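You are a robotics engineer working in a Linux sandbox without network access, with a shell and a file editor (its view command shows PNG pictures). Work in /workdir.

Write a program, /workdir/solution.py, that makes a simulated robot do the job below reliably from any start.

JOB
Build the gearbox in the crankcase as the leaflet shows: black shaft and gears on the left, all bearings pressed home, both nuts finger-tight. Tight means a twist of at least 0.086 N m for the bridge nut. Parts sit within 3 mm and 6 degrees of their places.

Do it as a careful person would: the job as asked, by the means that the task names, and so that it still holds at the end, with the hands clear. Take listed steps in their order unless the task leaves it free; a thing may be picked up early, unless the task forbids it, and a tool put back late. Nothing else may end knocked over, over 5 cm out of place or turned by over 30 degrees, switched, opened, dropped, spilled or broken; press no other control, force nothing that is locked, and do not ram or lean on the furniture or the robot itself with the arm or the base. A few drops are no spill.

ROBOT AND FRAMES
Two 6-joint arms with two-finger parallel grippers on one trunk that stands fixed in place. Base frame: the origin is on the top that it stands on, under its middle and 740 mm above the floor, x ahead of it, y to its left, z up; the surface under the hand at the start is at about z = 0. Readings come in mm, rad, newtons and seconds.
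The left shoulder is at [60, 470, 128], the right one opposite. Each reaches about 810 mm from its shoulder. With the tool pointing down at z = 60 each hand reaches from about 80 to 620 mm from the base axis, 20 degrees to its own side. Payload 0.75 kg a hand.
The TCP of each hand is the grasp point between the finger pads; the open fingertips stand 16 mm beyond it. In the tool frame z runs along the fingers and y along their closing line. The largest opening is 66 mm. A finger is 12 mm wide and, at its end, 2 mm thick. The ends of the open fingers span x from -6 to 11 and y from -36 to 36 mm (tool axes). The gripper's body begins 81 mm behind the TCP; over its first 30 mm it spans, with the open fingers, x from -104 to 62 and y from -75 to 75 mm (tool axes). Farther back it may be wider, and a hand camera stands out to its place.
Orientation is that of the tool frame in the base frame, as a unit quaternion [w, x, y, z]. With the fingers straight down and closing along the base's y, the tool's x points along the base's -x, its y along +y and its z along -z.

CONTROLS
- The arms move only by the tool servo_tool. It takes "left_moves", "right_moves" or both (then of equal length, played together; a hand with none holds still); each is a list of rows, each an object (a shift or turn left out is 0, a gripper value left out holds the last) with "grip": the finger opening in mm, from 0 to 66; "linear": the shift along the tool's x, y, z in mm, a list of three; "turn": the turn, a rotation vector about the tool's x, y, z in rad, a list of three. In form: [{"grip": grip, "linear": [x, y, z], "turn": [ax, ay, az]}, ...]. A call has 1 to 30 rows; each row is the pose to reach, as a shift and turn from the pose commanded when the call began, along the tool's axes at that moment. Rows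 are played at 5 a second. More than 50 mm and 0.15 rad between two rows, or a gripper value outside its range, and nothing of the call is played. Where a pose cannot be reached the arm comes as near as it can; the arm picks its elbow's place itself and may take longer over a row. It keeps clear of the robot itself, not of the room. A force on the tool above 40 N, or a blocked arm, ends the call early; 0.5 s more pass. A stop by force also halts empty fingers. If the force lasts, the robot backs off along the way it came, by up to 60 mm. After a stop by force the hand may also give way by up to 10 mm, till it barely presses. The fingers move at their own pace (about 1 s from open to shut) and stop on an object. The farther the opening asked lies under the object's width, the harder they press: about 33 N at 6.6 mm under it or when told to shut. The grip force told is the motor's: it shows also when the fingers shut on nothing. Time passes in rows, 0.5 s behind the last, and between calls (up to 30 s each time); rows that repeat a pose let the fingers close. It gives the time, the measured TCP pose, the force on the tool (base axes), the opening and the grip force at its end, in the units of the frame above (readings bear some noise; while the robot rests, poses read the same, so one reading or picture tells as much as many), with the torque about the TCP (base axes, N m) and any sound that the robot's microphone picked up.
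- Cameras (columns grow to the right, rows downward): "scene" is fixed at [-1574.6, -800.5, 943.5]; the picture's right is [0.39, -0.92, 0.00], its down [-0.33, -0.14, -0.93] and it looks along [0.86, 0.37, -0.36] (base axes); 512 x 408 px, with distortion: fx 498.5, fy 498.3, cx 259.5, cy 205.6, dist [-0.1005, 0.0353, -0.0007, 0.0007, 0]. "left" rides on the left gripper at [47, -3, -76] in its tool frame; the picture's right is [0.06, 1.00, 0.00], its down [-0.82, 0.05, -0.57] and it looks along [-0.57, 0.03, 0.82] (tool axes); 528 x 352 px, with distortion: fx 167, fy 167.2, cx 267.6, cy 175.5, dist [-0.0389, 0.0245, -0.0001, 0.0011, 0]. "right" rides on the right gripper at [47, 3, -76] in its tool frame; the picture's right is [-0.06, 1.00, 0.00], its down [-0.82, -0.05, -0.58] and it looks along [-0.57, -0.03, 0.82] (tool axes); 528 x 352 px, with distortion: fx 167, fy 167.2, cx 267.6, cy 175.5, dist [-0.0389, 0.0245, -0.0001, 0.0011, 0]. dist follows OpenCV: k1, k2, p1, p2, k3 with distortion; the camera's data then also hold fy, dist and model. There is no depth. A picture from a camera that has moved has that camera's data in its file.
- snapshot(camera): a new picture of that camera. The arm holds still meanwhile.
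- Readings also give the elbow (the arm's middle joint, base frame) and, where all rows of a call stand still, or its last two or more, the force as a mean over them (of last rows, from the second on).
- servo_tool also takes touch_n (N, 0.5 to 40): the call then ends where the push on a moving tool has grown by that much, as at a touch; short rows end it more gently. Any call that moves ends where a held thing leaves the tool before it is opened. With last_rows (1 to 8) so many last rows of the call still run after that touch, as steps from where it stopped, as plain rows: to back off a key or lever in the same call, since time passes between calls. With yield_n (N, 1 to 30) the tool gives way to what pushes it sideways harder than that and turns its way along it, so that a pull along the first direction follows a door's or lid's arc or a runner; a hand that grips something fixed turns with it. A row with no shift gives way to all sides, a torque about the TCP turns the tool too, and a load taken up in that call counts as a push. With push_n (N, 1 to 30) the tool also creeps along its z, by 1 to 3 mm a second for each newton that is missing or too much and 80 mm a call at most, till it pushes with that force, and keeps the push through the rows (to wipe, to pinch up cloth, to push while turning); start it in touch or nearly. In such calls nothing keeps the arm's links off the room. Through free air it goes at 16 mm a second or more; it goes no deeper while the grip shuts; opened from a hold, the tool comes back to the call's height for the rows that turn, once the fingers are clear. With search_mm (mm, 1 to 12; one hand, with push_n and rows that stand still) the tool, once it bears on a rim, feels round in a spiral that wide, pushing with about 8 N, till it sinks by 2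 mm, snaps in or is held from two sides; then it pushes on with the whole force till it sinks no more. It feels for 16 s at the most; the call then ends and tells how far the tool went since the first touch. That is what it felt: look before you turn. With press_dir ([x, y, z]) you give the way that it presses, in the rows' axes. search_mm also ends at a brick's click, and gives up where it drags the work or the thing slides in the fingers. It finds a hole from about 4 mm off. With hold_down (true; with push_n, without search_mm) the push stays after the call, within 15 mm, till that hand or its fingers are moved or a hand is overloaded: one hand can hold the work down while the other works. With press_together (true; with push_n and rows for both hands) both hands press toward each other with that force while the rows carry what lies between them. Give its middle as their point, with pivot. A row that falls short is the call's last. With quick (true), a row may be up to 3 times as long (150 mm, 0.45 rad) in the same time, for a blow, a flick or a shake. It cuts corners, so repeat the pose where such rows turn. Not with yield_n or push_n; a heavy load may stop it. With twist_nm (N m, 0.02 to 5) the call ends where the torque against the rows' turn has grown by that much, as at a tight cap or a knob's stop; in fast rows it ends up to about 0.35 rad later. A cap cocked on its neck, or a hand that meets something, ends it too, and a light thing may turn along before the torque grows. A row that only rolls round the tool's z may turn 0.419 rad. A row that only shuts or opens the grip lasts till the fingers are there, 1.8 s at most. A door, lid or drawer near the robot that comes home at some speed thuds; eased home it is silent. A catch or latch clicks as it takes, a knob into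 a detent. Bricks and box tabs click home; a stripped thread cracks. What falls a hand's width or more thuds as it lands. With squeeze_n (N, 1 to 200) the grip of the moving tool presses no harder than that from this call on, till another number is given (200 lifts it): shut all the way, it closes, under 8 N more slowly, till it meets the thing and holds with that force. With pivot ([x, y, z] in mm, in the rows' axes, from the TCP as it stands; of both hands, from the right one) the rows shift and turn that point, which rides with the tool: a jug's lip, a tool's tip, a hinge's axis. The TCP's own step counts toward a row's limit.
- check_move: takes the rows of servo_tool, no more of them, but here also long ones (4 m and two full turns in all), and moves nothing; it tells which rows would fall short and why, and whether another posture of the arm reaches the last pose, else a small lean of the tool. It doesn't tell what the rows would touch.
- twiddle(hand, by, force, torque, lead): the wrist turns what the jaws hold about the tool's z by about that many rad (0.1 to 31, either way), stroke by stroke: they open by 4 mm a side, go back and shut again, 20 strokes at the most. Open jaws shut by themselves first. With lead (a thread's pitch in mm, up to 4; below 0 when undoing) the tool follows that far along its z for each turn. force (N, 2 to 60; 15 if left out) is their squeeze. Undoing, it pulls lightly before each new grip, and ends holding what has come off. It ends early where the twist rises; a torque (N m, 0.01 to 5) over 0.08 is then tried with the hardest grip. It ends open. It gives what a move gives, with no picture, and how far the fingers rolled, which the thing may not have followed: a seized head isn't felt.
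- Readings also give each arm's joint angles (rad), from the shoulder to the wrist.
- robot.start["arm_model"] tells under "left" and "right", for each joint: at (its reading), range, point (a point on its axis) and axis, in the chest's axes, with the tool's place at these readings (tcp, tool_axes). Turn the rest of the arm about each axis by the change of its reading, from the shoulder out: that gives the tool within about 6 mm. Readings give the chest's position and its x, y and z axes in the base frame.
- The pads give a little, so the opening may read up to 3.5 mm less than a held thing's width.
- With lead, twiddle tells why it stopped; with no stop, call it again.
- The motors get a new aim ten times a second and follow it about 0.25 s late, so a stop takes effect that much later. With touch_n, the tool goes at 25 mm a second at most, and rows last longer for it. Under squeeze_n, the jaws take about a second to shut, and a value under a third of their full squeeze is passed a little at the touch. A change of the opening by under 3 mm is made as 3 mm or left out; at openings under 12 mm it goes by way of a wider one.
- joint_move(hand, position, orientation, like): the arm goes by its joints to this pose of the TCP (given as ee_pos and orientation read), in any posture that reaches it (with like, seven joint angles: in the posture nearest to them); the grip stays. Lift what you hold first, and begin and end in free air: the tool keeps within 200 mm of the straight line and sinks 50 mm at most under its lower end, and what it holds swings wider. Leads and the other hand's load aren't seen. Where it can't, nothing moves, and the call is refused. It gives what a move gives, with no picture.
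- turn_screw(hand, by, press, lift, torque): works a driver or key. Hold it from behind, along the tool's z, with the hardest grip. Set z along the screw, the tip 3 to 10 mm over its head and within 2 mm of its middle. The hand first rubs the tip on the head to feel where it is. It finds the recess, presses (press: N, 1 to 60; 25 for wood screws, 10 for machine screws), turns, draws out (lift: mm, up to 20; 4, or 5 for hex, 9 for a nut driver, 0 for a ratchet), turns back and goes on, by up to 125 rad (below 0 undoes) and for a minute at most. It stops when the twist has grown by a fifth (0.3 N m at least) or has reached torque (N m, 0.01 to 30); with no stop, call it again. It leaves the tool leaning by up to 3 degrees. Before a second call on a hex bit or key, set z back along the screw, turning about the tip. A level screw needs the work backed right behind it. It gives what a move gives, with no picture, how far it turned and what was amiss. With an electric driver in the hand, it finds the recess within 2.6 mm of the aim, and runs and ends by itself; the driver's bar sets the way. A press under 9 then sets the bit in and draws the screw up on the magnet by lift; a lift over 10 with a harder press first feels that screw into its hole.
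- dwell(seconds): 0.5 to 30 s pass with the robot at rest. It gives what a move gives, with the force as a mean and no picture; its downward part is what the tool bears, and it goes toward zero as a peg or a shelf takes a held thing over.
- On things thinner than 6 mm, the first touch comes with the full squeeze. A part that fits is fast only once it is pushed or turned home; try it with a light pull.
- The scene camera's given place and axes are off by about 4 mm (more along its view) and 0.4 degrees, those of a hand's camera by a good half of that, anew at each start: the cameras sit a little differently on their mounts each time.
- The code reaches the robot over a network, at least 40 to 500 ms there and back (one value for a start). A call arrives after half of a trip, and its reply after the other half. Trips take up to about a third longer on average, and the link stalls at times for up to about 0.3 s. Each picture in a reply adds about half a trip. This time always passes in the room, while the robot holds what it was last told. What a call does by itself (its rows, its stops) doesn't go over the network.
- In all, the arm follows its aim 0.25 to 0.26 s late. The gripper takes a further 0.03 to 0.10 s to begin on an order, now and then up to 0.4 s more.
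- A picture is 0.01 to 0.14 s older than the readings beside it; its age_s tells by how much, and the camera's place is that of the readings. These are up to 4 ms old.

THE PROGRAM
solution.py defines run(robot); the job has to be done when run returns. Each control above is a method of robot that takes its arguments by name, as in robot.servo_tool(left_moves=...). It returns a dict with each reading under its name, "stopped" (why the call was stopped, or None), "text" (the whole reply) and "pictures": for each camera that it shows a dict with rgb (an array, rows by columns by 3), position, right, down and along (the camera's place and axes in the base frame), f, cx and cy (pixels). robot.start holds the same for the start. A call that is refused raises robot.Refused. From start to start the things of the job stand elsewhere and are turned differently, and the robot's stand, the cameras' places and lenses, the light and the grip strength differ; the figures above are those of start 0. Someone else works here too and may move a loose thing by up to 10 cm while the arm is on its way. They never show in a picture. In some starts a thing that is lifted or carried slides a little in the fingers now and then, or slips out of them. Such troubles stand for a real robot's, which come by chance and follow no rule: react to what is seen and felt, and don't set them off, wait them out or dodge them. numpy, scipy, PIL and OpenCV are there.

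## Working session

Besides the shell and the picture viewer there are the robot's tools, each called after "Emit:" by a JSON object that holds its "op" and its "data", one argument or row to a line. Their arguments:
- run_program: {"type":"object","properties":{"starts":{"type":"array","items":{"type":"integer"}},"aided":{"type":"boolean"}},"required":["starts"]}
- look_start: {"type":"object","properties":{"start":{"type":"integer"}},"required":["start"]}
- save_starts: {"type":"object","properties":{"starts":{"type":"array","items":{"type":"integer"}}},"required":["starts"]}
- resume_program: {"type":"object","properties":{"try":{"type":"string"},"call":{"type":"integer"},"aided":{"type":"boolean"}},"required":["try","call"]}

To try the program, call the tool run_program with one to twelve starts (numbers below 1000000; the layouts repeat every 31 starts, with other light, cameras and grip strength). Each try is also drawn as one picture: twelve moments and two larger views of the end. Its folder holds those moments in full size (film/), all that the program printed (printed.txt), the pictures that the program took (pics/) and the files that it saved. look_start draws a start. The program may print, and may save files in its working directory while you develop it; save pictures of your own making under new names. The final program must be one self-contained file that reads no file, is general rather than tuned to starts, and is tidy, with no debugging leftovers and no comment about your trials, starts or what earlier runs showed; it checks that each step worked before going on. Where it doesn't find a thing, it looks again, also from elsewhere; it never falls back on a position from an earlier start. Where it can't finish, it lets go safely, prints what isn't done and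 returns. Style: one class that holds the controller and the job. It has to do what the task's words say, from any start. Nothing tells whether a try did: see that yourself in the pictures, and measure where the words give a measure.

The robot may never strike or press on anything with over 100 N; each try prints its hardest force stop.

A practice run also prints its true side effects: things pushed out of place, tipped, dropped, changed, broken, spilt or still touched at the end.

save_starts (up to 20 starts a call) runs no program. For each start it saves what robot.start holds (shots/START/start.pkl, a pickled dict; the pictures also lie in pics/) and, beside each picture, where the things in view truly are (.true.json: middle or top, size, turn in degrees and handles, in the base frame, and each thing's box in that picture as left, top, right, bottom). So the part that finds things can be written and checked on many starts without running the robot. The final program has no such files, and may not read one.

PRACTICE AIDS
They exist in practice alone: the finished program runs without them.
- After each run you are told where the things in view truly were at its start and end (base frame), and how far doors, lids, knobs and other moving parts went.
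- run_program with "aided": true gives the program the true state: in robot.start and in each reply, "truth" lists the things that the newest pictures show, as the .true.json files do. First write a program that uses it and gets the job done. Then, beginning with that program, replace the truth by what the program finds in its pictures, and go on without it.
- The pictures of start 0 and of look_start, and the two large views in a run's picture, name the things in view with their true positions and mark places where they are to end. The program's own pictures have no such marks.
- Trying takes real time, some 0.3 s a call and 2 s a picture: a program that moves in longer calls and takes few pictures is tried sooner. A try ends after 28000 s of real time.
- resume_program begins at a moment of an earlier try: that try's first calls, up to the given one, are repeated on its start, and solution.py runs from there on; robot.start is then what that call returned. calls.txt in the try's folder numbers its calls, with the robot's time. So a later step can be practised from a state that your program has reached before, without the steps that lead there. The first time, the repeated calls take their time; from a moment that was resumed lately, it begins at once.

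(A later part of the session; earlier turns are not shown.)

```bash
cd /workdir; cat src/10_head.py src/20_geometry.py src/22_parts.py
```

```text
"""Builds the gearbox of the leaflet with two soft arms and their hand cameras.

The arms first calibrate themselves on the crankcase's bolt holes and on the parts that lie on the
bench. Each part is then found, picked up, measured in the fingers, brought to its place and checked.
Lengths are in mm; a pose is a 4 x 4 matrix in the base frame.
"""
from types import SimpleNamespace as Record

import cv2
import numpy as np
from scipy import ndimage
from scipy.spatial import ConvexHull
from scipy.spatial.transform import Rotation

X, Y, Z = np.eye(3)
DOWN = np.diag([-1.0, 1.0, -1.0])

# The robot.
JOINTS = [0, 1, 3, 4, 5, 6]
DEAD_BAND = np.array([2.2, 11.0, 5.5, 1.0, 1.3, 1.3]) / 1000
STILL = np.array([.5, .7, .7, 1.3, 1.3, 3.0]) / 1000
REVERSAL = .003
STIFFNESS = np.array([43, 265, 227, 78, 37, 10.4]) * 1000
CALIBRATION_SPREAD = np.array([6, 6, 4, .008, .008] + [.05] * 6 + [2.5] * 3 + [.005] * 3)
CONTACT, BEARING, LAG = 8.0, 5.0, 2.0
WRIST, REACH = 200.0, 575.0
TIP, PAD_X = 16.0, 3.0
OPEN = 66.0
FINGER = np.array([(x, y, z) for z, xs, ys in ((16, (-3, 9), (0, 2.5)), (0, (-9, 13), (1.5, 8)),
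                                               (-47, (-27, 27), (7, 26)), (-75, (-21, 21), (7, 26)))
                   for x in xs for y in ys], float)
BODY = np.array([(x, y, -92, 19) for x in (-19, 4) for y in (-60, -40, -20, 0, 20, 40, 60)]
                + [(-60, 0, -118, 27), (-91, 0, -118, 27), (52, 0, -84, 15)]
                + [(0, 0, z, 44) for z in (-135, -168, -200)], float)
MARGIN, HOVER = 18.0, 35.0
PROBES = np.array([(0, 0), (0, 0), (1.3, 0), (-1.3, 0), (0, 1.3), (0, -1.3), (0, 0), (1.8, 1.8), (-1.8, -1.8), (1.8, -1.8), (-1.8, 1.8)])
ROUTE_HEIGHTS = (75, 150, 190)
RELAY_LEANS, SIDE_LEANS = (.1, .3, .5, .7, -.15, -.35), (.85, 1.0, 1.3, 1.6, 1.9, -.8, -1.3, -1.6, -1.9)
TWISTS = [.09 * count * way for count in range(1, 7) for way in (1, -1)]
ATTEMPTS = 8
MAP_STEP = 2.0

# Stands of the left hand for the survey, at the crankcase and over the bench: x, y, yaw, lean and roll.
CASE_STANDS = [(20, 50, -.4, .1, 0), (40, 30, -1.6, 0, -.15), (-10, 20, .5, .25, .1), (10, 0, 1.6, 0, .15),
               (50, 70, -.9, .35, -.1), (0, 40, 2.4, .1, -.1)]
BENCH_STANDS = [(200, 130, -2.9, .1, 0), (190, 260, -2.6, .1, .1), (290, 280, -.9, -.1, 0), (390, 260, .5, .1, -.1),
                (420, 330, -.4, .2, .1), (400, 420, 1.5, 0, -.1), (440, 520, .2, .15, 0), (320, 440, 2.4, .15, .1),
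                (250, 590, 2.3, .1, 0), (300, 400, -1.7, .1, -.1), (220, 310, 2.8, .1, 0)]
DEBUG = []

# How far a part may be from where it is thought to be: shifts and turns.
FLAT, ASKEW, SAME = (3, 3, .1, .002, .002, .1), (3, 3, 3, .1, .1, .1), (.2, .2, .1, .002, .002, .003)
IN_HAND, ON_AXIS = (.5, .25, .5, .01, .05, .01), (.3, .3, 2, .02, .02, .1)

# The crankcase in its own frame: the origin is on the bench, midway between the two seats.
BOLT_HOLES = np.array([[-57.44, 82.94], [-59.05, -10.28], [-45.32, -98.83], [45.74, -98.47], [64.94, -12.23],
                       [148.95, -2.72], [134.92, 80.09], [81.12, 96.39], [26.31, 103.8]])
CASE_AHEAD = 300.0
RIM_Z = 45.4
SEAT_Y, SEAT_Z = 20.58, 38.5
STUD_Y, STUD_Z, PILLAR_Z = 82.3, 124.0, 100.0
BOARD_HOLE, BOARD_FOOT = 35.0, 7.5
PITCH, TORQUE = 1.25, .13

# The far side of the bench, where the leaflet stands and leans back.
FAR_BENCH = np.stack(np.meshgrid(np.arange(470, 720, 10), np.arange(-715, 720, 10), [0.0], indexing="ij"), -1)[:, :, 0]
LEAFLET_LEAN = .33

# Colours against the bench: log brightness, log red over green, log blue over green.
HOLE, SHADE = (-.7, .03, .03), (-.1, 0, 0)
STEEL, WHITE, BLACK = (.3, .12, .13), (.6, .12, .13), (-.7, .1, .1)
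RED, YELLOW, BLUE = (-.1, .8, .1), (.25, .3, -.62), (0, -.22, .52)
STEEL_TEETH, BLACK_TEETH = (-.12, .07, .06), (-.55, .05, .05)
BENCH_TINT, DARK_TINT = ((-.6, -.06, -.06), (.4, .06, .06)), ((-9, -9, -9), (-.45, 9, 9))
STEEL_TINT, WOOD_TINT = ((-.5, .05, -.02), (9, .4, .4)), ((-.4, .25, -9), (9, 9, -.08))
PALE_TINT, BRASS_TINT = ((-.6, .06, -9), (9, 9, 9)), ((-.8, .05, -9), (9, 9, .03))
ANY_TINT = (-9, 9)
COLOUR_WEIGHT, EDGE_AXES = np.float32([1, 2, 2]), np.float32([(.33, .33, .33), (3, -3, 0), (0, -3, 3)]).T
REDNESS, YELLOWNESS, BLUENESS = (1, -1, 0), (.5, .5, -1), (-1, 0, 1)
LIGHT, DARK = (.33, .33, .33), (-.33, -.33, -.33)


def unit(vector):
    return vector / np.linalg.norm(vector, axis=-1, keepdims=True)


def turn(vector):
    return cv2.Rodrigues(np.asarray(vector, float))[0]


def turn_vector(matrix):
    return Rotation.from_matrix(matrix).as_rotvec()


def pose(position=(0, 0, 0), axes=np.eye(3)):
    result = np.eye(4)
    result[:3, :3], result[:3, 3] = axes, position
    return result


def square(axes):
    u, _, vt = np.linalg.svd(np.array(axes, float).T)
    return u @ vt


def invert(frame):
    return pose(-frame[:3, 3] @ frame[:3, :3], frame[:3, :3].T)


def carry(frame, points):
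    return np.asarray(points, float) @ frame[:3, :3].T + frame[:3, 3]


def shifted(frame, shift):
    return pose(frame[:3, 3] + shift, frame[:3, :3])


def nudged(frame, twist):
    """The frame, shifted by twist[:3] and turned about its own origin by twist[3:] (base axes)."""
    return pose(frame[:3, 3] + twist[:3], turn(twist[3:]) @ frame[:3, :3])


def difference(goal, frame):
    return np.r_[goal[:3, 3] - frame[:3, 3], turn_vector(goal[:3, :3] @ frame[:3, :3].T)]


def tool_pose(position, yaw, lean=0.0):
    """Fingers down, the camera looking along yaw; a positive lean points the fingers that way, too."""
    return pose(position, turn(Z * yaw) @ turn(-Y * lean) @ DOWN)


def wrap(angle, period=2 * np.pi):
    return (angle + period / 2) % period - period / 2


def circle(count):
    angles = np.arange(count) * 2 * np.pi / count
    return np.c_[np.cos(angles), np.sin(angles), np.zeros(count)]


def grid(centre, half, step):
    steps = np.arange(-round(half / step), round(half / step) + 1) * step
    return np.asarray(centre, float) + np.stack(np.meshgrid(steps, steps, [0.0], indexing="ij"), -1)[:, :, 0]


def chain(arm, angles):
    """The tool's pose at these joint angles, and each joint's axis and a point on it."""
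    rotation, shift, axes, points = np.eye(3), np.zeros(3), [], []
    for axis, point, angle in zip(arm.axes, arm.points, angles - arm.zero):
        axes.append(rotation @ axis)
        points.append(rotation @ point + shift)
        rotation = rotation @ turn(axis * angle)
        shift = points[-1] - rotation @ point
    return pose(shift, rotation) @ arm.tool, np.array(axes), np.array(points)


def twists(axes, points, at):
    return np.c_[np.cross(axes, at - points), axes].T


def solve_chain(arm, goal, angles):
    """The joint angles near the given ones that reach the goal, or None."""
    angles = np.array(angles, float)
    for _ in range(25):
        tool, axes, points = chain(arm, angles)
        error = difference(goal, tool)
        if np.abs(error[:3]).max() < .005 and np.abs(error[3:]).max() < 2e-5:
            return angles
        step = np.linalg.lstsq(twists(axes, points, tool[:3, 3]), error, rcond=None)[0]
        angles += step / max(1, np.abs(step).max() / .5)
    return None


def mounting(arm):
    """Where the arm's foot truly stands, against where it is said to."""
    tilt = turn(np.r_[arm.calibration[3:5], 0])
    return pose(arm.calibration[:3] + arm.shoulder - tilt @ arm.shoulder, tilt)


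def true_tool(arm, angles):
    return mounting(arm) @ chain(arm, angles + arm.calibration[5:11])[0]


def true_mount(arm):
    return arm.mount @ pose(arm.calibration[11:14], turn(arm.calibration[14:]))


def true_camera(arm, angles):
    """The hand camera's pose, and how it moves with each figure of the calibration."""
    foot = mounting(arm)
    tool, axes, points = chain(arm, angles + arm.calibration[5:11])
    camera = foot @ tool @ true_mount(arm)
    slopes = np.zeros((6, len(arm.calibration)))
    slopes[:3, :3] = np.eye(3)
    slopes[:, 3:5] = twists(np.eye(3)[:2], carry(foot, arm.shoulder), camera[:3, 3])
    slopes[:, 5:11] = twists(axes @ foot[:3, :3].T, carry(foot, points), camera[:3, 3])
    slopes[:3, 11:14] = slopes[3:, 14:] = camera[:3, :3]
    return camera, slopes


def joint_angles(arm, goal, stretch=0.0):
    """The readings at which the tool truly has this pose, or None where it is out of the arm's easy reach."""
    goal = invert(mounting(arm)) @ goal
    wrist = carry(goal, -WRIST * Z) - arm.shoulder
    if np.linalg.norm(wrist) > REACH + stretch:
        return None
    seed = np.array([np.arctan2(wrist[1], wrist[0]) * arm.axes[0, 2], .2, 1.3, 0, 1.6, 0])
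    tool, axes, _ = chain(arm, seed)
    seed[5] = np.arctan2(np.cross(tool[:3, 1], goal[:3, 1]) @ axes[5], tool[:3, 1] @ goal[:3, 1])
    angles = solve_chain(arm, goal, seed)
    if angles is None:
        return None
    angles -= arm.calibration[5:11]
    room = np.minimum(angles - arm.limits[:, 0], arm.limits[:, 1] - angles)
    return angles if room.min() > .14 - stretch / 150 else None


def rows_between(arm, start, goal, stride):
    """How many rows a move between two sets of joint angles needs."""
    tools = [chain(arm, angles)[0] for angles in np.linspace(start, goal, 5)]
    steps = np.array([difference(after, before) for before, after in zip(tools, tools[1:])]) * 4
    return 1 + int(max(np.linalg.norm(steps[:, :3], axis=1).max() / stride,
                       np.linalg.norm(steps[:, 3:], axis=1).max() / .135))


def strain(arm, angles):
    """Grows as the arm stretches and its wrist twists, where it moves less exactly."""
    wrist = chain(arm, angles)[2][4] - arm.shoulder
    return (max(0, np.linalg.norm(wrist) - 440) / 90) ** 2 + .08 * angles[5] ** 2 + .3 * angles[3] ** 2


def heading(frame):
    return np.arctan2(frame[1, 0], frame[0, 0])


def tilt_of(frame):
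    return np.arccos(min(1, frame[2, 2]))


def lies(frame):
    return frame[2, 2] < .7


def opening(kind):
    return min(OPEN, kind.width + 12)


def loop(corners, step):
    """Points at even steps round an anticlockwise polygon, and their outward normals."""
    corners = np.r_[corners, corners[:1]]
    along = np.r_[0, np.cumsum(np.linalg.norm(np.diff(corners, axis=0), axis=1))]
    marks = np.linspace(0, along[-1], int(along[-1] / step), endpoint=False) + step / 2
    before, after = (np.array([np.interp(marks + lead, along, axis) for axis in corners.T]).T for lead in (-.2, .2))
    return np.c_[(before + after) / 2, np.cross(unit(after - before), Z)]


def bridge_face():
    rims = np.vstack([circle(48) * radius + X * side * x for x, radius in ((SEAT_Y, 20.7), (STUD_Y, 11)) for side in (1, -1)])
    holes = [circle(48) * radius + X * side * x for x, radius in ((SEAT_Y, 14), (STUD_Y, 4.1)) for side in (1, -1)]
    return np.vstack([loop(rims[ConvexHull(rims[:, :2]).vertices], 5)] + [loop(hole, 2.5) for hole in holes])


def sprocket_face():
    angles = np.arange(260) * 2 * np.pi / 260
    return loop(circle(260) * (30 - 7.3 * np.abs(np.sin(6.5 * angles)))[:, None] - 4 * Z, 2.3)


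def kind_of(profile, width, depth, count=1, length=0.0, bands=None, rings=(), tint=ANY_TINT, bore=0.0, face=None, wall=0.0,
            pad=PAD_X):
    """profile: (radius, depth under the top) at the end of each section; length draws it out sideways.
    width, depth and pad: where the fingertips grip it. bands: the top face's colours out to each radius.
    rings: the colour axis and radii of its clearest bands. tint: the range of its colours.
    face: a plate's outline, and wall: its thickness."""
    return Record(profile=profile, radius=max(profile)[0], height=profile[-1][1], width=width, depth=depth, count=count,
                  length=length, bands=bands, rings=rings, tint=tint, bore=bore, face=face, wall=wall, pad=pad)


def bearing(radius, height, depth, seal, axis, inner, outer):
    return kind_of([(radius, height)], 2 * radius, depth, 2, rings=[(axis, inner, outer)],
                   bands=[(5.8, HOLE), (inner, STEEL), (outer, seal), (radius, STEEL)])


def gear(radius, body, paint, axis, inner, outer):
    bands = [(8.6, HOLE), (inner, body), (outer, paint), (radius, BLACK_TEETH if body == BLACK else STEEL_TEETH)]
    return kind_of([(radius, 12)], 2 * radius, 8, bands=bands, rings=[(axis, inner, outer)] + [(axis, 8.6, outer)] * (paint == WHITE))


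PARTS = {
    "large bearing": bearing(16, 10, 5.5, BLACK, DARK, 9.6, 13.23),
    "small bearing": bearing(14, 8, 4.5, RED, REDNESS, 8.19, 12.5),
    "white gear": gear(30.5, STEEL, WHITE, LIGHT, 21.6, 26.18),
    "red silver gear": gear(27, STEEL, RED, REDNESS, 18.11, 22.68),
    "red black gear": gear(17.3, BLACK, RED, REDNESS, 10.25, 13.43),
    "yellow silver gear": gear(24.5, STEEL, YELLOW, YELLOWNESS, 15.56, 19.78),
    "yellow black gear": gear(20, BLACK, YELLOW, YELLOWNESS, 10.89, 15.75),
    "blue silver gear": gear(21.7, STEEL, BLUE, BLUENESS, 13.08, 17.04),
    "blue black gear": gear(22.5, BLACK, BLUE, BLUENESS, 13.32, 18.45),
    "spacer": kind_of([(11.3, .6), (12, 7.4), (11.3, 8)], 24, 5, 2, bore=8.7, tint=BRASS_TINT),
    "sprocket": kind_of([(10, 4), (29.8, 12)], 59, 9, face=sprocket_face(), wall=6, tint=BRASS_TINT),
    "nut": kind_of([(6.3, .7), (6.8, 8.2), (8.3, 10)], 13.5, 5.5, 2, bore=4.2, tint=DARK_TINT, pad=0),
    "bridge": kind_of([(20.5, 10)], 41, 7, length=145, tint=STEEL_TINT, face=bridge_face()),
    "board": kind_of([(22, 16)], 44, 0, length=84, tint=WOOD_TINT, wall=16,
                     face=loop(np.array([(60, 22, 0), (-60, 22, 0), (-60, -22, 0), (60, -22, 0)]), 4)),
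    "main shaft": kind_of([(4.7, .9), (5.9, 15), (7.4, 16), (8.3, 60), (13.4, 71.3), (10.5, 74.5), (5.8, 83)], 17, 38,
                          tint=DARK_TINT),
    "output shaft": kind_of([(3.8, 2), (5.8, 28.7), (7.5, 29.8), (8.45, 85.5), (10.5, 88.5), (6, 97)], 17, 46,
                            tint=PALE_TINT),
}
RINGED = [name for name in PARTS if PARTS[name].rings]
SHAPED = ["board", "bridge", "sprocket", "main shaft", "output shaft", "spacer", "nut"]


def step_of(name, y, top, mouth, over=0.0, floor=None, depth=None, release=.5, slack=LAG, mesh=-9.0, stuck=5.0,
            leans=(0, .15, .3, .45), upright=4, relay=7):
    """y and top: the part's place in the crankcase. mouth: the height at which its foot meets what takes it.
    over: what it has to be carried over. floor: what the fingertips stay over. depth: how deep they grip it.
    release and slack: how far over its place it is let go. mesh: from this height down, teeth may stop it.
    leans: the tool's; upright and relay: the costs of leaning and of setting it down on the way."""
    kind = PARTS[name]
    return Record(name=name, place=pose((-.2, y, top), turn(Z * np.pi / 2)), entry=mouth + kind.height - top,
                  rise=max(mouth + 6, over) + kind.height + 12 - top, floor=floor, depth=depth or kind.depth,
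                  release=release, slack=slack, stuck=stuck, begun=False, probe=.5 if floor else 1.0, mesh=mesh, leans=leans, upright=upright, relay=relay)


def leaflet_steps():
    """The steps of the leaflet, in its order."""
    ends = {-SEAT_Y: 128.5, SEAT_Y: 114.5}
    gears = [("white gear", -SEAT_Y, 55)] + [(f"{colour} {body} gear", y, top)
                                             for colour, top in (("red", 67), ("yellow", 79), ("blue", 91))
                                             for body, y in (("silver", -SEAT_Y), ("black", SEAT_Y))]
    pressed = {"depth": 3.7, "leans": (0, .1, .2, .3), "upright": 30}
    return ([step_of("large bearing", y, 40, SEAT_Z, floor=SEAT_Z, slack=1.3, stuck=3.8, **pressed) for y in ends]
            + [step_of(name, y, ends[y], 40, 50, leans=(0, .15, .3, .45, .6, .75, .9, 1.0, -.8), upright=1, relay=20, slack=3.5)
               for name, y in zip(("output shaft", "main shaft"), ends)]
            + [step_of(name, y, top, 99.5, ends[y], mesh=14) for name, y, top in gears]
            + [step_of("spacer", y, 99, 99.5, ends[y]) for y in ends]
            + [step_of("bridge", 0, 110, STUD_Z, max(ends.values()))]
            + [step_of("small bearing", y, 112, ends[y], floor=110, slack=4, stuck=7.5, **pressed) for y in ends]
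            + [step_of("nut", y, 120, STUD_Z, release=8.5, slack=2.5, stuck=11, leans=(0,)) for y in (-STUD_Y, STUD_Y)]
            + [step_of("sprocket", -SEAT_Y, 124, ends[-SEAT_Y], mesh=20, leans=(0, .15, .3), upright=15)])
```

```bash
cd /workdir; cat src/25_solids.py src/30_vision.py
```

```text
def thing_of(name, frame, floor=None, rise=HOVER):
    """A part where it lies; floor is what the fingertips stay over, rise how far it has to be lifted."""
    return Record(name=name, frame=frame, floor=floor, rise=rise)


def solid(frame, radius, height, length=0.0, width=0.0):
    """A body under the frame's origin: an upright cylinder, drawn out along x by length and along y by width."""
    return np.r_[invert(frame @ pose(-Z * height / 2))[:3].ravel(), length / 2, width / 2, height / 2, radius]


def sections(kind):
    """(radius, top, bottom) of each section of a part, as depths under its top."""
    return [(radius, top, bottom) for (_, top), (radius, bottom) in zip([(0, 0)] + kind.profile, kind.profile)]


def solids_of(kind, frame):
    return [solid(frame @ pose(-Z * top), radius, bottom - top, kind.length) for radius, top, bottom in sections(kind)]


def gaps_to(points, solids):
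    """Each point's distance from the nearest solid."""
    solids = np.asarray(solids)
    frames = solids[:, :12].reshape(-1, 3, 4)
    over = np.abs(frames[..., :3] @ points.reshape(-1, 3).T + frames[..., 3:]) - solids[:, 12:15, None]
    aside, above = np.hypot(*np.maximum(over[:, :2], 0).transpose(1, 0, 2)) - solids[:, 15:], over[:, 2]
    gaps = np.hypot(np.maximum(aside, 0), np.maximum(above, 0)) + np.minimum(np.maximum(aside, above), 0)
    return gaps.min(0).reshape(points.shape[:-1])


def clearance(balls, solids):
    """The least gap between balls (x, y, z, radius) and solids."""
    return (gaps_to(balls[:, :3], solids) - balls[:, 3]).min()


def middle(kind, frame):
    return carry(frame, -Z * kind.height / 2)


def lowest(kind, frame):
    """The height of a part's lowest point."""
    drop = max(depth * frame[2, 2] + radius * np.hypot(*frame[2, :2]) for radius, *ends in sections(kind) for depth in ends)
    return frame[2, 3] - drop - abs(frame[2, 0]) * kind.length / 2


def resting(kind, point, yaw=0.0, tilt=0.0):
    """The pose of a part whose middle is over the point and whose lowest point is level with it."""
    frame = pose(point, turn(Z * yaw) @ turn(Y * tilt)) @ pose(Z * kind.height / 2)
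    return shifted(frame, Z * (point[2] - lowest(kind, frame)))


def side_tilt(kind):
    """The tilt at which a part lies on its side."""
    return min(np.radians(range(75, 106)), key=lambda tilt: middle(kind, resting(kind, 0 * Z, 0, tilt))[2])


def fingers(width):
    """The corners of the two fingers in the tool's frame."""
    one = FINGER + Y * width / 2
    return np.array([one, one * (1, -1, 1)])


def tip_height(tool, width):
    return carry(tool, fingers(width))[..., 2].min()


def grip_pose(kind, frame, yaw, way, floor=None):
    """The tool's pose with the pads on a part's axis, and how far it had to be raised to keep them off the floor."""
    tool = frame @ tool_pose(-Z * way.depth, yaw, way.lean) @ pose((-kind.pad, 0, -TIP))
    lift = (floor or lowest(kind, frame)) + 1.5 - tip_height(tool, kind.width)
    return shifted(tool, Z * max(lift, -3 if lies(frame) else 0)), max(lift, 0)


def carry_balls(frame, balls):
    return np.c_[carry(frame, balls[:, :3]), balls[:, 3]]


def hand_balls(width):
    """Balls that fill the gripper, in the tool's frame."""
    cuts, balls = FINGER.reshape(-1, 4, 3)[::-1], []
    for z in (15, 10, 4, -4, -14, -28, -44, -62):
        x0, y0, x1, y1 = (np.interp(z, cuts[:, 0, 2], cuts[:, corner, axis]) for corner in (0, 3) for axis in (0, 1))
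        radius = (y1 - y0) / 2
        balls += [(x, side * (width + y0 + y1) / 2, z, radius)
                  for x in np.linspace(x0 + radius, x1 - radius, 4) for side in (1, -1)]
    return np.r_[balls, BODY]


def balls_of(kind):
    """Balls that fill a part, in its own frame."""
    balls = []
    for radius, top, bottom in sections(kind):
        size = min(radius, (bottom - top) / 2)
        balls += [(*(point + (x, 0, -depth)), size) for point in circle(12 if size < radius else 1) * (radius - size)
                  for x in np.linspace(-kind.length / 2, kind.length / 2, 1 + int(kind.length / 20))
                  for depth in np.linspace(top + size, bottom - size, 1 + int((bottom - top) / 13))]
    return np.array(balls)


def arm_balls(arm, angles, hand):
    """The hand's balls and those of the forearm, in the base frame."""
    tool, _, points = chain(arm, angles + arm.calibration[5:11])
    forearm = np.c_[np.linspace(points[2], points[4], 6)[1:-1], np.full(4, 40.0)]
    return carry_balls(mounting(arm), np.r_[carry_balls(tool, hand), forearm])
def camera_of(picture):
    return pose(picture["position"], square([picture["right"], picture["down"], picture["along"]]))


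def distort(lens, points):
    k1, k2, p1, p2, k3 = lens.distortion
    x, y = points[..., 0], points[..., 1]
    r = x * x + y * y
    gain = 1 + r * (k1 + r * (k2 + r * k3))
    return np.stack([x * gain + 2 * p1 * x * y + p2 * (r + 2 * x * x),
                     y * gain + p1 * (r + 2 * y * y) + 2 * p2 * x * y], -1)


def project(view, points):
    local = carry(invert(view.camera), points)
    flat = np.clip(local[..., :2] / np.maximum(local[..., 2:], 1e-3), -2.5, 2.5)
    return distort(view.lens, flat) * view.lens.focal + view.lens.centre


def sample(view, image, points, outside=0.0):
    pixels = project(view, points).astype(np.float32)
    return cv2.remap(image, pixels[..., 0], pixels[..., 1], cv2.INTER_CUBIC, borderValue=(outside,) * 3)


def in_sight(view, points):
    """Whether these points fall in the picture and clear of the fingers."""
    pixels = np.rint(project(view, points)).astype(int)
    rows, columns = view.clear.shape
    return view.clear[pixels[..., 1].clip(0, rows - 1), pixels[..., 0].clip(0, columns - 1)]


def unscreened(view, points):
    """Whether none of the gearbox's parts stands between these points and the camera."""
    sights = unit(view.camera[:3, 3] - points)[:, None] * np.arange(4, 110, 5)[:, None]
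    return gaps_to(points[:, None] + sights, view.screens).min(1) > 0


def rays_to(view, points):
    return unit(carry(invert(view.camera), points))


def on_plane(camera, rays, frame):
    """Where the camera's rays meet the frame's xy plane, in that frame."""
    local = invert(frame) @ camera
    rays = rays @ local[:3, :3].T
    return local[:3, 3] - rays * (local[2, 3] / rays[..., 2:])


def radii(half, step):
    return np.linalg.norm(grid((0, 0, 0), half, step), axis=2)


def correlate(image, kernel):
    return cv2.filter2D(image, -1, kernel.astype(np.float32), borderType=cv2.BORDER_CONSTANT)


def peaks(score, points, floor, apart):
    """The score's local maxima over the floor, best first, as (score, point) to a fraction of a cell."""
    found = []
    is_peak = (score == ndimage.maximum_filter(score, apart)) & (score > floor)
    for i, j in np.argwhere(is_peak[1:-1, 1:-1]) + 1:
        point = points[i, j].copy()
        for di, dj in ((1, 0), (0, 1)):
            before, here, after = score[i - di, j - dj], score[i, j], score[i + di, j + dj]
            point += (points[i + di, j + dj] - points[i, j]) * (after - before) / (4 * here - 2 * before - 2 * after + 1e-6)
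        found.append((float(score[i, j]), point))
    return sorted(found, key=lambda entry: -entry[0])


def channel(view, axis):
    return view.rgb @ np.float32(axis)


def log_colours(rgb):
    logs = np.log(rgb + 20)
    return np.dstack([logs.mean(2), logs[..., 0] - logs[..., 1], logs[..., 2] - logs[..., 1]])


def against_bench(rgb):
    """The picture's colours less those of the green bench around each pixel."""
    colours = log_colours(rgb)
    smooth = cv2.GaussianBlur(colours, (0, 0), 1.5)
    green = (smooth[..., 1] < -.08) & (smooth[..., 2] < -.04) & (smooth[..., 2] > -.45) & (smooth[..., 0] > 4.1)
    typical = np.median(colours[green], 0) if green.sum() > 300 else np.float32([4.9, -.14, -.15])
    bench = (np.abs(smooth - typical) < (.5, .06, .06)).all(2).astype(np.float32)[..., None]
    weight = cv2.GaussianBlur(bench, (0, 0), 20)[..., None]
    return colours - (cv2.GaussianBlur(colours * bench, (0, 0), 20) + .02 * typical) / (weight + .02)


def likeness(colours, pattern, window):
    """At each cell: the cosine between the colours under the window and the pattern, and their ratio."""
    colours, pattern = colours * COLOUR_WEIGHT, pattern * COLOUR_WEIGHT * window[..., None]
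    common = sum(correlate(np.ascontiguousarray(colours[..., k]), pattern[..., k]) for k in range(3))
    power = np.maximum(correlate((colours ** 2).sum(2), window), 1e-3)
    own = (pattern ** 2).sum()
    return common / np.sqrt(power * own), common / own


def tinted(colours, tint):
    return ((colours > tint[0]) & (colours < tint[1])).all(2).astype(np.float32)


def seen_from_above(view, points):
    return in_sight(view, points) & (unit(points - view.camera[:3, 3])[..., 2] < -.6)


def rings_in(view, names, centre, half, step=1.4):
    """The ringed parts that lie flat within a square, as (name, score, frame)."""
    points = grid(np.add(centre, 9 * Z), half + 36, step)
    colours, usable = sample(view, view.colours, points), seen_from_above(view, points)
    found = []
    for name in names:
        kind = PARTS[name]
        distance = radii(kind.radius + 2, step)
        pattern = np.full(distance.shape + (3,), SHADE, np.float32)
        for radius, colour in kind.bands[::-1]:
            pattern[distance < radius] = colour
        window = distance < kind.radius + 2
        score, strength = likeness(colours, cv2.GaussianBlur(pattern, (0, 0), 1.1 / step), window)
        whole = correlate(usable.astype(np.float32), window / window.sum()) > .9
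        for value, point in peaks(score * whole * (strength > .5), points, .76, 9):
            top = pose(np.add(centre, Z * kind.height))
            point = carry(top, on_plane(view.camera, rays_to(view, point), top))
            found.append((name, value, resting(kind, np.r_[point[:2], centre[2]])))
    kept = []
    for name, value, frame in sorted(found, key=lambda entry: -entry[1] - .002 * PARTS[entry[0]].radius):
        if all(np.linalg.norm(frame[:2, 3] - other[:2, 3]) > .8 * (PARTS[name].radius + PARTS[rival].radius)
               for rival, _, other in kept):
            kept.append((name, value, frame))
    return kept


def merit(view, points):
    """How well a view shows these points."""
    sight = points - view.camera[:3, 3]
    distance = np.linalg.norm(sight, axis=-1)
    return in_sight(view, points) * np.maximum(-sight[..., 2] / distance - .5, 0) * (250 / distance) ** 2


def fuse(views, tint, points):
    """The share of the views in which these points have that tint; NaN where fewer than two show them."""
    total, weight, count = np.zeros((3,) + points.shape[:-1], np.float32)
    for view in views:
        near = np.ix_(*map(np.unique, np.nonzero(np.abs(points - view.camera[:3, 3]).max(2) < 380)))
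        if points[near].size:
            worth = merit(view, points[near])
            total[near] += worth * sample(view, tinted(view.colours, tint), points[near])
            weight[near] += worth
            count[near] += worth > 0
    return np.where(count > 1, total / (weight + 1e-9), np.nan)


def cross_section(kind, frame, points):
    """The points' distances from a part; under zero within it."""
    if not kind.length:
        return gaps_to(points, solids_of(kind, frame))
    sides = ConvexHull(carry(frame, kind.face[:, :3])[:, :2]).equations
    return (points[..., :2] @ sides[:, :2].T + sides[:, 2]).max(-1)


def shapes_in(views, kind, tilt, points):
    """Where on a grid a part that rests at that tilt fills a patch of its tint, as (score, frame)."""
    yaws = np.arange(0, 3.1 if kind.length else 6.2 if tilt else .1, np.pi / 24)
    stances = [resting(kind, 0 * Z, yaw, tilt) for yaw in yaws]
    rise, size = 2 * middle(kind, stances[0])[2], np.hypot(kind.length / 2 + kind.radius, kind.height / 2) + 8
    levels = np.linspace(0, rise, 1 + 2 * max(1, int(rise / 14)))[1::2]
    slices, found = np.array([fuse(views, kind.tint, points + Z * level) for level in levels]), []
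    surely, maybe = np.nan_to_num(slices), np.nan_to_num(slices, nan=1)
    for stance in stances:
        cuts = cross_section(kind, stance, np.array([grid(Z * level, size, MAP_STEP) for level in levels]))
        inside, around = (cuts < 0) & (radii(size, MAP_STEP) >= (0 if tilt else kind.bore)), (cuts > 2.5) & (cuts < 7)
        score = sum(map(correlate, surely, inside / inside.sum())) - sum(map(correlate, maybe, around / around.sum()))
        if score.max() > .4:
            found += [(value, shifted(stance, point)) for value, point in peaks(score, points, .4, 13)]
    return found


def edges(view, image, points, normals, span):
    """For each point: how far along its normal the image rises most steeply, and how steeply."""
    steps = np.arange(-span, span + .1, .25)
    values = sample(view, image, points[:, None] + normals[:, None] * steps[:, None])
    slopes = ndimage.gaussian_filter1d(values, 1.3, axis=1, order=1, mode="nearest") * 4
    rows, best = np.arange(len(points)), slopes[:, 1:-1].argmax(1) + 1
    before, here, after = slopes[rows, best - 1], slopes[rows, best], slopes[rows, best + 1]
    offsets = steps[best] + .25 * (after - before) / np.maximum(4 * here - 2 * before - 2 * after, 1e-6)
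    sound = (here >= before) & (here >= after) & in_sight(view, points)
    return np.where(sound, offsets, 0), np.where(sound, here, 0)


def ring_rays(view, ring, frame, span=1.75, count=32):
    """Rays to the middle line of a coloured ring that lies about in the frame's xy plane."""
    axis, inner, outer = ring
    image, spokes = channel(view, axis), circle(count) @ frame[:3, :3].T
    inside, rise = edges(view, image, frame[:3, 3] + spokes * inner, spokes, span)
    outside, fall = edges(view, image, frame[:3, 3] + spokes * outer, -spokes, span)
    contrast = np.minimum(rise, fall)
    good = (contrast > max(3, .35 * np.percentile(contrast, 80))) & (np.abs(inside + outside) < 1.5)
    middle = (inner + inside + outer - outside) / 2
    return rays_to(view, frame[:3, 3] + spokes * middle[:, None])[good]


def robust(errors, scale):
    return 1 / np.sqrt(1 + (errors / scale) ** 2)


def plane_slopes(camera, points, normals, up=Z):
    """How points seen on a plane move along their normals when the camera shifts and turns."""
    sight = points - camera[:3, 3]
    along = normals - up * ((normals * sight).sum(1) / (sight @ up))[:, None]
    return np.c_[along, np.cross(sight, along)]


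def fit_ring(view, ring, frame, restraint, spans=(2.5, 1.5, 1.5)):
    """The pose of a ring near the frame, and the share of it that shows there."""
    radius, start, change = (ring[1] + ring[2]) / 2, frame, np.zeros(6)
    for span in spans:
        rays = ring_rays(view, ring, frame, span)
        if len(rays) < 12:
            return frame, 0.0
        for _ in range(4):
            seen = on_plane(view.camera, rays, frame)
            errors = np.linalg.norm(seen, axis=1) - radius
            along = plane_slopes(invert(frame) @ view.camera, seen, unit(seen))[:, :3]
            weights = robust(errors, .4) / .2
            slopes = np.r_[np.c_[along, np.cross(seen, along)] * weights[:, None], restraint]
            change += np.linalg.lstsq(slopes, np.r_[errors * weights, -restraint @ change], rcond=None)[0]
            frame = start @ pose(change[:3], turn(change[3:]))
    return frame, (np.abs(errors) < .45).sum() / 26


def meets(kind, eye, points):
    """Whether the lines of sight from the eye through these points meet a turned part (all in its frame)."""
    rays, hit = points - eye, np.zeros(points.shape[:-1], bool)
    nearest = -(rays[..., :2] @ eye[:2]) / (rays[..., :2] ** 2).sum(-1)
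    for radius, top, bottom in sections(kind):
        ends = np.sort([(-depth - eye[2]) / (rays[..., 2] + 1e-9) for depth in (top, bottom)], 0)
        hit |= np.linalg.norm(eye[:2] + rays[..., :2] * np.clip(nearest, *ends)[..., None], axis=-1) < radius
    return hit


def turned_outline(kind, eye):
    """Points on a turned part's outline as the eye sees it, and their outward normals (all in its frame)."""
    marks, bearing = [], np.arctan2(eye[1], eye[0])
    for radius, top, bottom in sections(kind):
        opened = np.arccos(min(1, radius / np.hypot(*eye[:2])))
        for side in (turn(Z * (bearing + opened))[:, 0], turn(Z * (bearing - opened))[:, 0]):
            marks += [np.r_[side * radius - Z * depth, side] for depth in np.arange(top + 1.5, bottom - 1, 2.5)]
        spokes = circle(int(3 * radius))
        for depth, way in ((top, Z), (bottom, -Z)):
            rim = spokes * radius - Z * depth
            across = unit(np.cross(np.cross(Z, spokes), rim - eye))
            marks += list(np.c_[rim, across * np.sign((across * (spokes + way)).sum(1))[:, None]])
    marks = np.array(marks)
    return marks[~meets(kind, eye, marks[:, :3] + .3 * marks[:, 3:]) & ~meets(kind, eye, marks[:, :3] + 2 * marks[:, 3:])]


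def bore_outline(kind, eye):
    """The same for what shows through its bore."""
    spokes, depths = np.tile(circle(24), (2, 1)), np.repeat([.4, kind.height - .4], 24)
    rim = spokes * kind.bore - Z * depths[:, None]
    rays = rim - .3 * spokes - eye
    other_end = eye + rays * ((depths - kind.height - eye[2]) / rays[:, 2])[:, None]
    return np.c_[rim, unit(np.cross(np.cross(Z, spokes), rays))][np.linalg.norm(other_end[:, :2], axis=1) < kind.bore]


def plate_outline(kind, eye):
    """The same for a plate: the foot of the walls that face the eye, and the top of the others."""
    normals = kind.face[:, 3:]
    points = kind.face[:, :3] - Z * kind.wall * (((eye - kind.face[:, :3]) * normals).sum(1) > 0)[:, None]
    return np.c_[points, unit(np.cross(np.cross(Z, normals), points - eye))]


def outline(view, kind, frame):
    eye = carry(invert(frame), view.camera[:3, 3])
    marks = turned_outline(kind, eye) if kind.face is None else plate_outline(kind, eye)
    if kind.bore:
        marks = np.r_[marks, bore_outline(kind, eye)]
    return carry(frame, marks[:, :3]), marks[:, 3:] @ frame[:3, :3].T


def colour_edges(view, points, normals, span):
    """For each point: how far along its normal the colour changes most, and how much."""
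    steps = np.arange(-span - .5, span + .6, .25)
    line = points[:, None] + normals[:, None] * steps[:, None]
    rgb = sample(view, view.rgb, line).clip(0) + 20
    colours = rgb @ EDGE_AXES / rgb.mean((1, 2), keepdims=True)
    slopes = np.linalg.norm(ndimage.gaussian_filter1d(colours, 2, axis=1, order=1, mode="nearest"), axis=2) * 4
    best = (slopes * (1 - .3 * (steps / span) ** 2)).argmax(1).clip(1, len(steps) - 2)
    before, here, after = (slopes[np.arange(len(points)), best + k] for k in (-1, 0, 1))
    offsets = steps[best] + np.clip(.25 * (after - before) / np.maximum(4 * here - 2 * before - 2 * after, 1e-6), -.3, .3)
    return offsets, here * (np.abs(offsets) < span)


def fit_outline(view, kind, frame, restraint, spans=(4, 2.5, 1.5, 1.5)):
    """The pose near the frame at which a part's outline lies on the picture's edges, and the share that does."""
    start, change = frame, np.zeros(6)
    grain = max(1, np.linalg.norm(middle(kind, frame) - view.camera[:3, 3]) / 130)
    for span in spans:
        points, normals = outline(view, kind, frame)
        shown = in_sight(view, points) & unscreened(view, points)
        if shown.sum() < 12:
            return frame, 0.0
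        offsets, strength = colour_edges(view, points[shown], normals[shown] * grain, span)
        points, normals = carry(invert(frame), points[shown]), normals[shown] @ frame[:3, :3]
        slopes, step = np.c_[normals, np.cross(points, normals)] / grain, np.zeros(6)
        for _ in range(5):
            misses = offsets - slopes @ step
            weights = np.clip(strength / .08 - .2, 0, 1) * robust(misses, span / 4) ** 2
            step += np.linalg.lstsq(np.r_[slopes * weights[:, None], restraint],
                                    np.r_[misses * weights, -restraint @ (change + step)], rcond=None)[0]
        change += step
        frame = start @ pose(change[:3], turn(change[3:]))
    filled = tinted(sample(view, view.colours, carry(frame, points - 2 * normals)[None]), kind.tint).mean()
    return frame, np.mean((np.abs(misses) < .6) & (strength > .06)) * min(1, .3 + filled)


def restraint_of(frame, spread, pivot):
    """What a shift and turn in the frame cost, the spread being along and about the pivot's axes."""
    local = invert(pivot) @ frame
    rows = np.kron(np.eye(2), local[:3, :3])
    rows[:3, 3:] = np.cross(local[:3, 3], local[:3, :3].T).T
    return rows / np.array(spread)[:, None]


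def measure(view, kind, frames, spread, pivot=None):
    """The pose of a part that is about in one of these frames, or None, and how well it fits.

    Poses far beyond the spread, or from frames after the first, have to fit clearly better."""
    if kind is PARTS["sprocket"]:
        frames = [frame @ pose(axes=turn(Z * quarter * np.pi / 26)) for frame in frames for quarter in (0, 1, -1, 2)]
    fits = []
    for index, (frame, slack) in enumerate([(frames[0], 1)] + [(frame, 5) for frame in frames]):
        restraint = restraint_of(frame, spread, pose(frame[:3, 3]) if pivot is None else pivot) / slack
        if kind.rings and unit(carry(invert(frame), view.camera[:3, 3]))[2] > .45:
            fitted, share = max((fit_ring(view, ring, frame, restraint) for ring in kind.rings), key=lambda fit: fit[1])
        else:
            fitted, share = fit_outline(view, kind, frame, restraint)
        fits.append((share - .1 * min(index, 2), share, fitted))
    _, share, fitted = max(fits, key=lambda fit: fit[0])
    return fitted if share > .42 else None, share


def dark_dots(view, centre, half, floor=.78):
    """Bolt holes: dark dots on a light ground, on the level of the centre."""
    points, distance = grid(centre, half + 7, .6), radii(6, .6)
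    grey = sample(view, channel(view, LIGHT), points)
    window = distance < 6
    dot = cv2.GaussianBlur((distance > 2.6).astype(np.float32), (0, 0), 1.2)
    dot = (dot - dot[window].mean()) * window
    mean = correlate(grey, window / window.sum())
    spread = np.sqrt(np.maximum(correlate(grey * grey, window) - mean ** 2 * window.sum(), 1))
    common = correlate(grey, dot)
    score = common / spread / np.linalg.norm(dot) * (common / (dot ** 2).sum() > .3 * mean + 10)
    inside = (np.abs(points - centre).max(2) < half + .7) & in_sight(view, points)
    return [point for _, point in peaks(score * inside, points, floor, 13)]


def refine_camera(view, rays, points, spread):
    """The camera's pose that puts the rays on the points, within spread of its present one; the misses."""
    change, level = np.zeros(6), pose(Z * points[0, 2])
    for _ in range(8):
        camera = nudged(view.camera, change)
        seen = carry(level, on_plane(camera, rays, level))
        misses = np.linalg.norm(seen - points, axis=1)
        weights = np.tile(robust(misses, max(.4, 2 * np.median(misses))) / .2, 2)
        slopes = np.vstack([plane_slopes(camera, seen, np.tile(axis, (len(seen), 1))) for axis in (X, Y)])
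        errors = (points - seen)[:, :2].T.ravel()
        change += np.linalg.lstsq(np.r_[slopes * weights[:, None], np.diag(1 / np.array(spread))],
                                  np.r_[errors * weights, -change / spread], rcond=None)[0]
    return nudged(view.camera, change), misses


def match_bolt_holes(view, centre, half):
    """Finds the crankcase's pattern of holes unaided: its rough frame and {hole number: ray}, or None."""
    dots = np.array(dark_dots(view, np.r_[centre[:2], RIM_Z], half)[:40]).reshape(-1, 3)
    seen, model = dots[:, :2] @ (1, 1j), BOLT_HOLES @ (1, 1j)
    guesses = []
    for a, b in zip(*np.triu_indices(len(model), 1)):
        scales = (seen[None] - seen[:, None]) / (model[b] - model[a])
        for i, j in np.argwhere((np.abs(np.log(np.abs(scales) + 1e-9)) < .25) & (np.abs(np.angle(scales)) < .8)):
            gaps = np.abs((model - model[a])[:, None] * scales[i, j] + seen[i] - seen)
            guesses.append((np.exp(-(gaps.min(1) / 9) ** 2).sum(), gaps))
    for _, gaps in sorted(guesses, key=lambda guess: -guess[0])[:8]:
        holes = np.flatnonzero(gaps.min(1) < 14)
        if len(holes) < 5:
            continue
        matches = gaps.argmin(1)[holes]
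        scale, origin = np.polyfit(model[holes], seen[matches], 1)
        case = pose((origin.real, origin.imag, 0), turn(Z * np.angle(scale)))
        rays = rays_to(view, dots[matches])
        _, misses = refine_camera(view, rays, bolt_holes(case)[holes], [40] * 3 + [.15] * 3)
        if (misses < .8).sum() >= 5:
            return case, {hole: ray for hole, ray, miss in zip(holes, rays, misses) if miss < .8}
    return None


def bolt_holes(case):
    return carry(case, np.c_[BOLT_HOLES, np.full(len(BOLT_HOLES), RIM_Z)])


def track_bolt_holes(view, case, reach):
    """{hole number: ray} for the holes that show within reach of where they should."""
    rays = {}
    for number, hole in enumerate(bolt_holes(case)):
        sight = hole - view.camera[:3, 3]
        if unit(sight)[2] < -.5 and np.linalg.norm(sight) < 380 and in_sight(view, hole):
            dots = dark_dots(view, hole, reach)
            if dots:
                rays[number] = rays_to(view, dots[0])
    return rays


def clear_of_fingers(view):
    mask = np.ones(view.rgb.shape[:2], np.uint8)
    tool = view.camera @ invert(true_mount(view.arm))
    for corners in fingers(view.width):
        for section in (corners[:8], corners[4:12], corners[8:]):
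            hull = cv2.convexHull(project(view, carry(tool, section)).astype(np.float32))
            cv2.fillConvexPoly(mask, np.rint(hull).astype(np.int32), 0)
    mask[[0, -1]] = mask[:, [0, -1]] = 0
    return cv2.erode(mask, np.ones((5, 5), np.uint8)) > 0


class Failure(Exception):
    """A step that did not work."""
```

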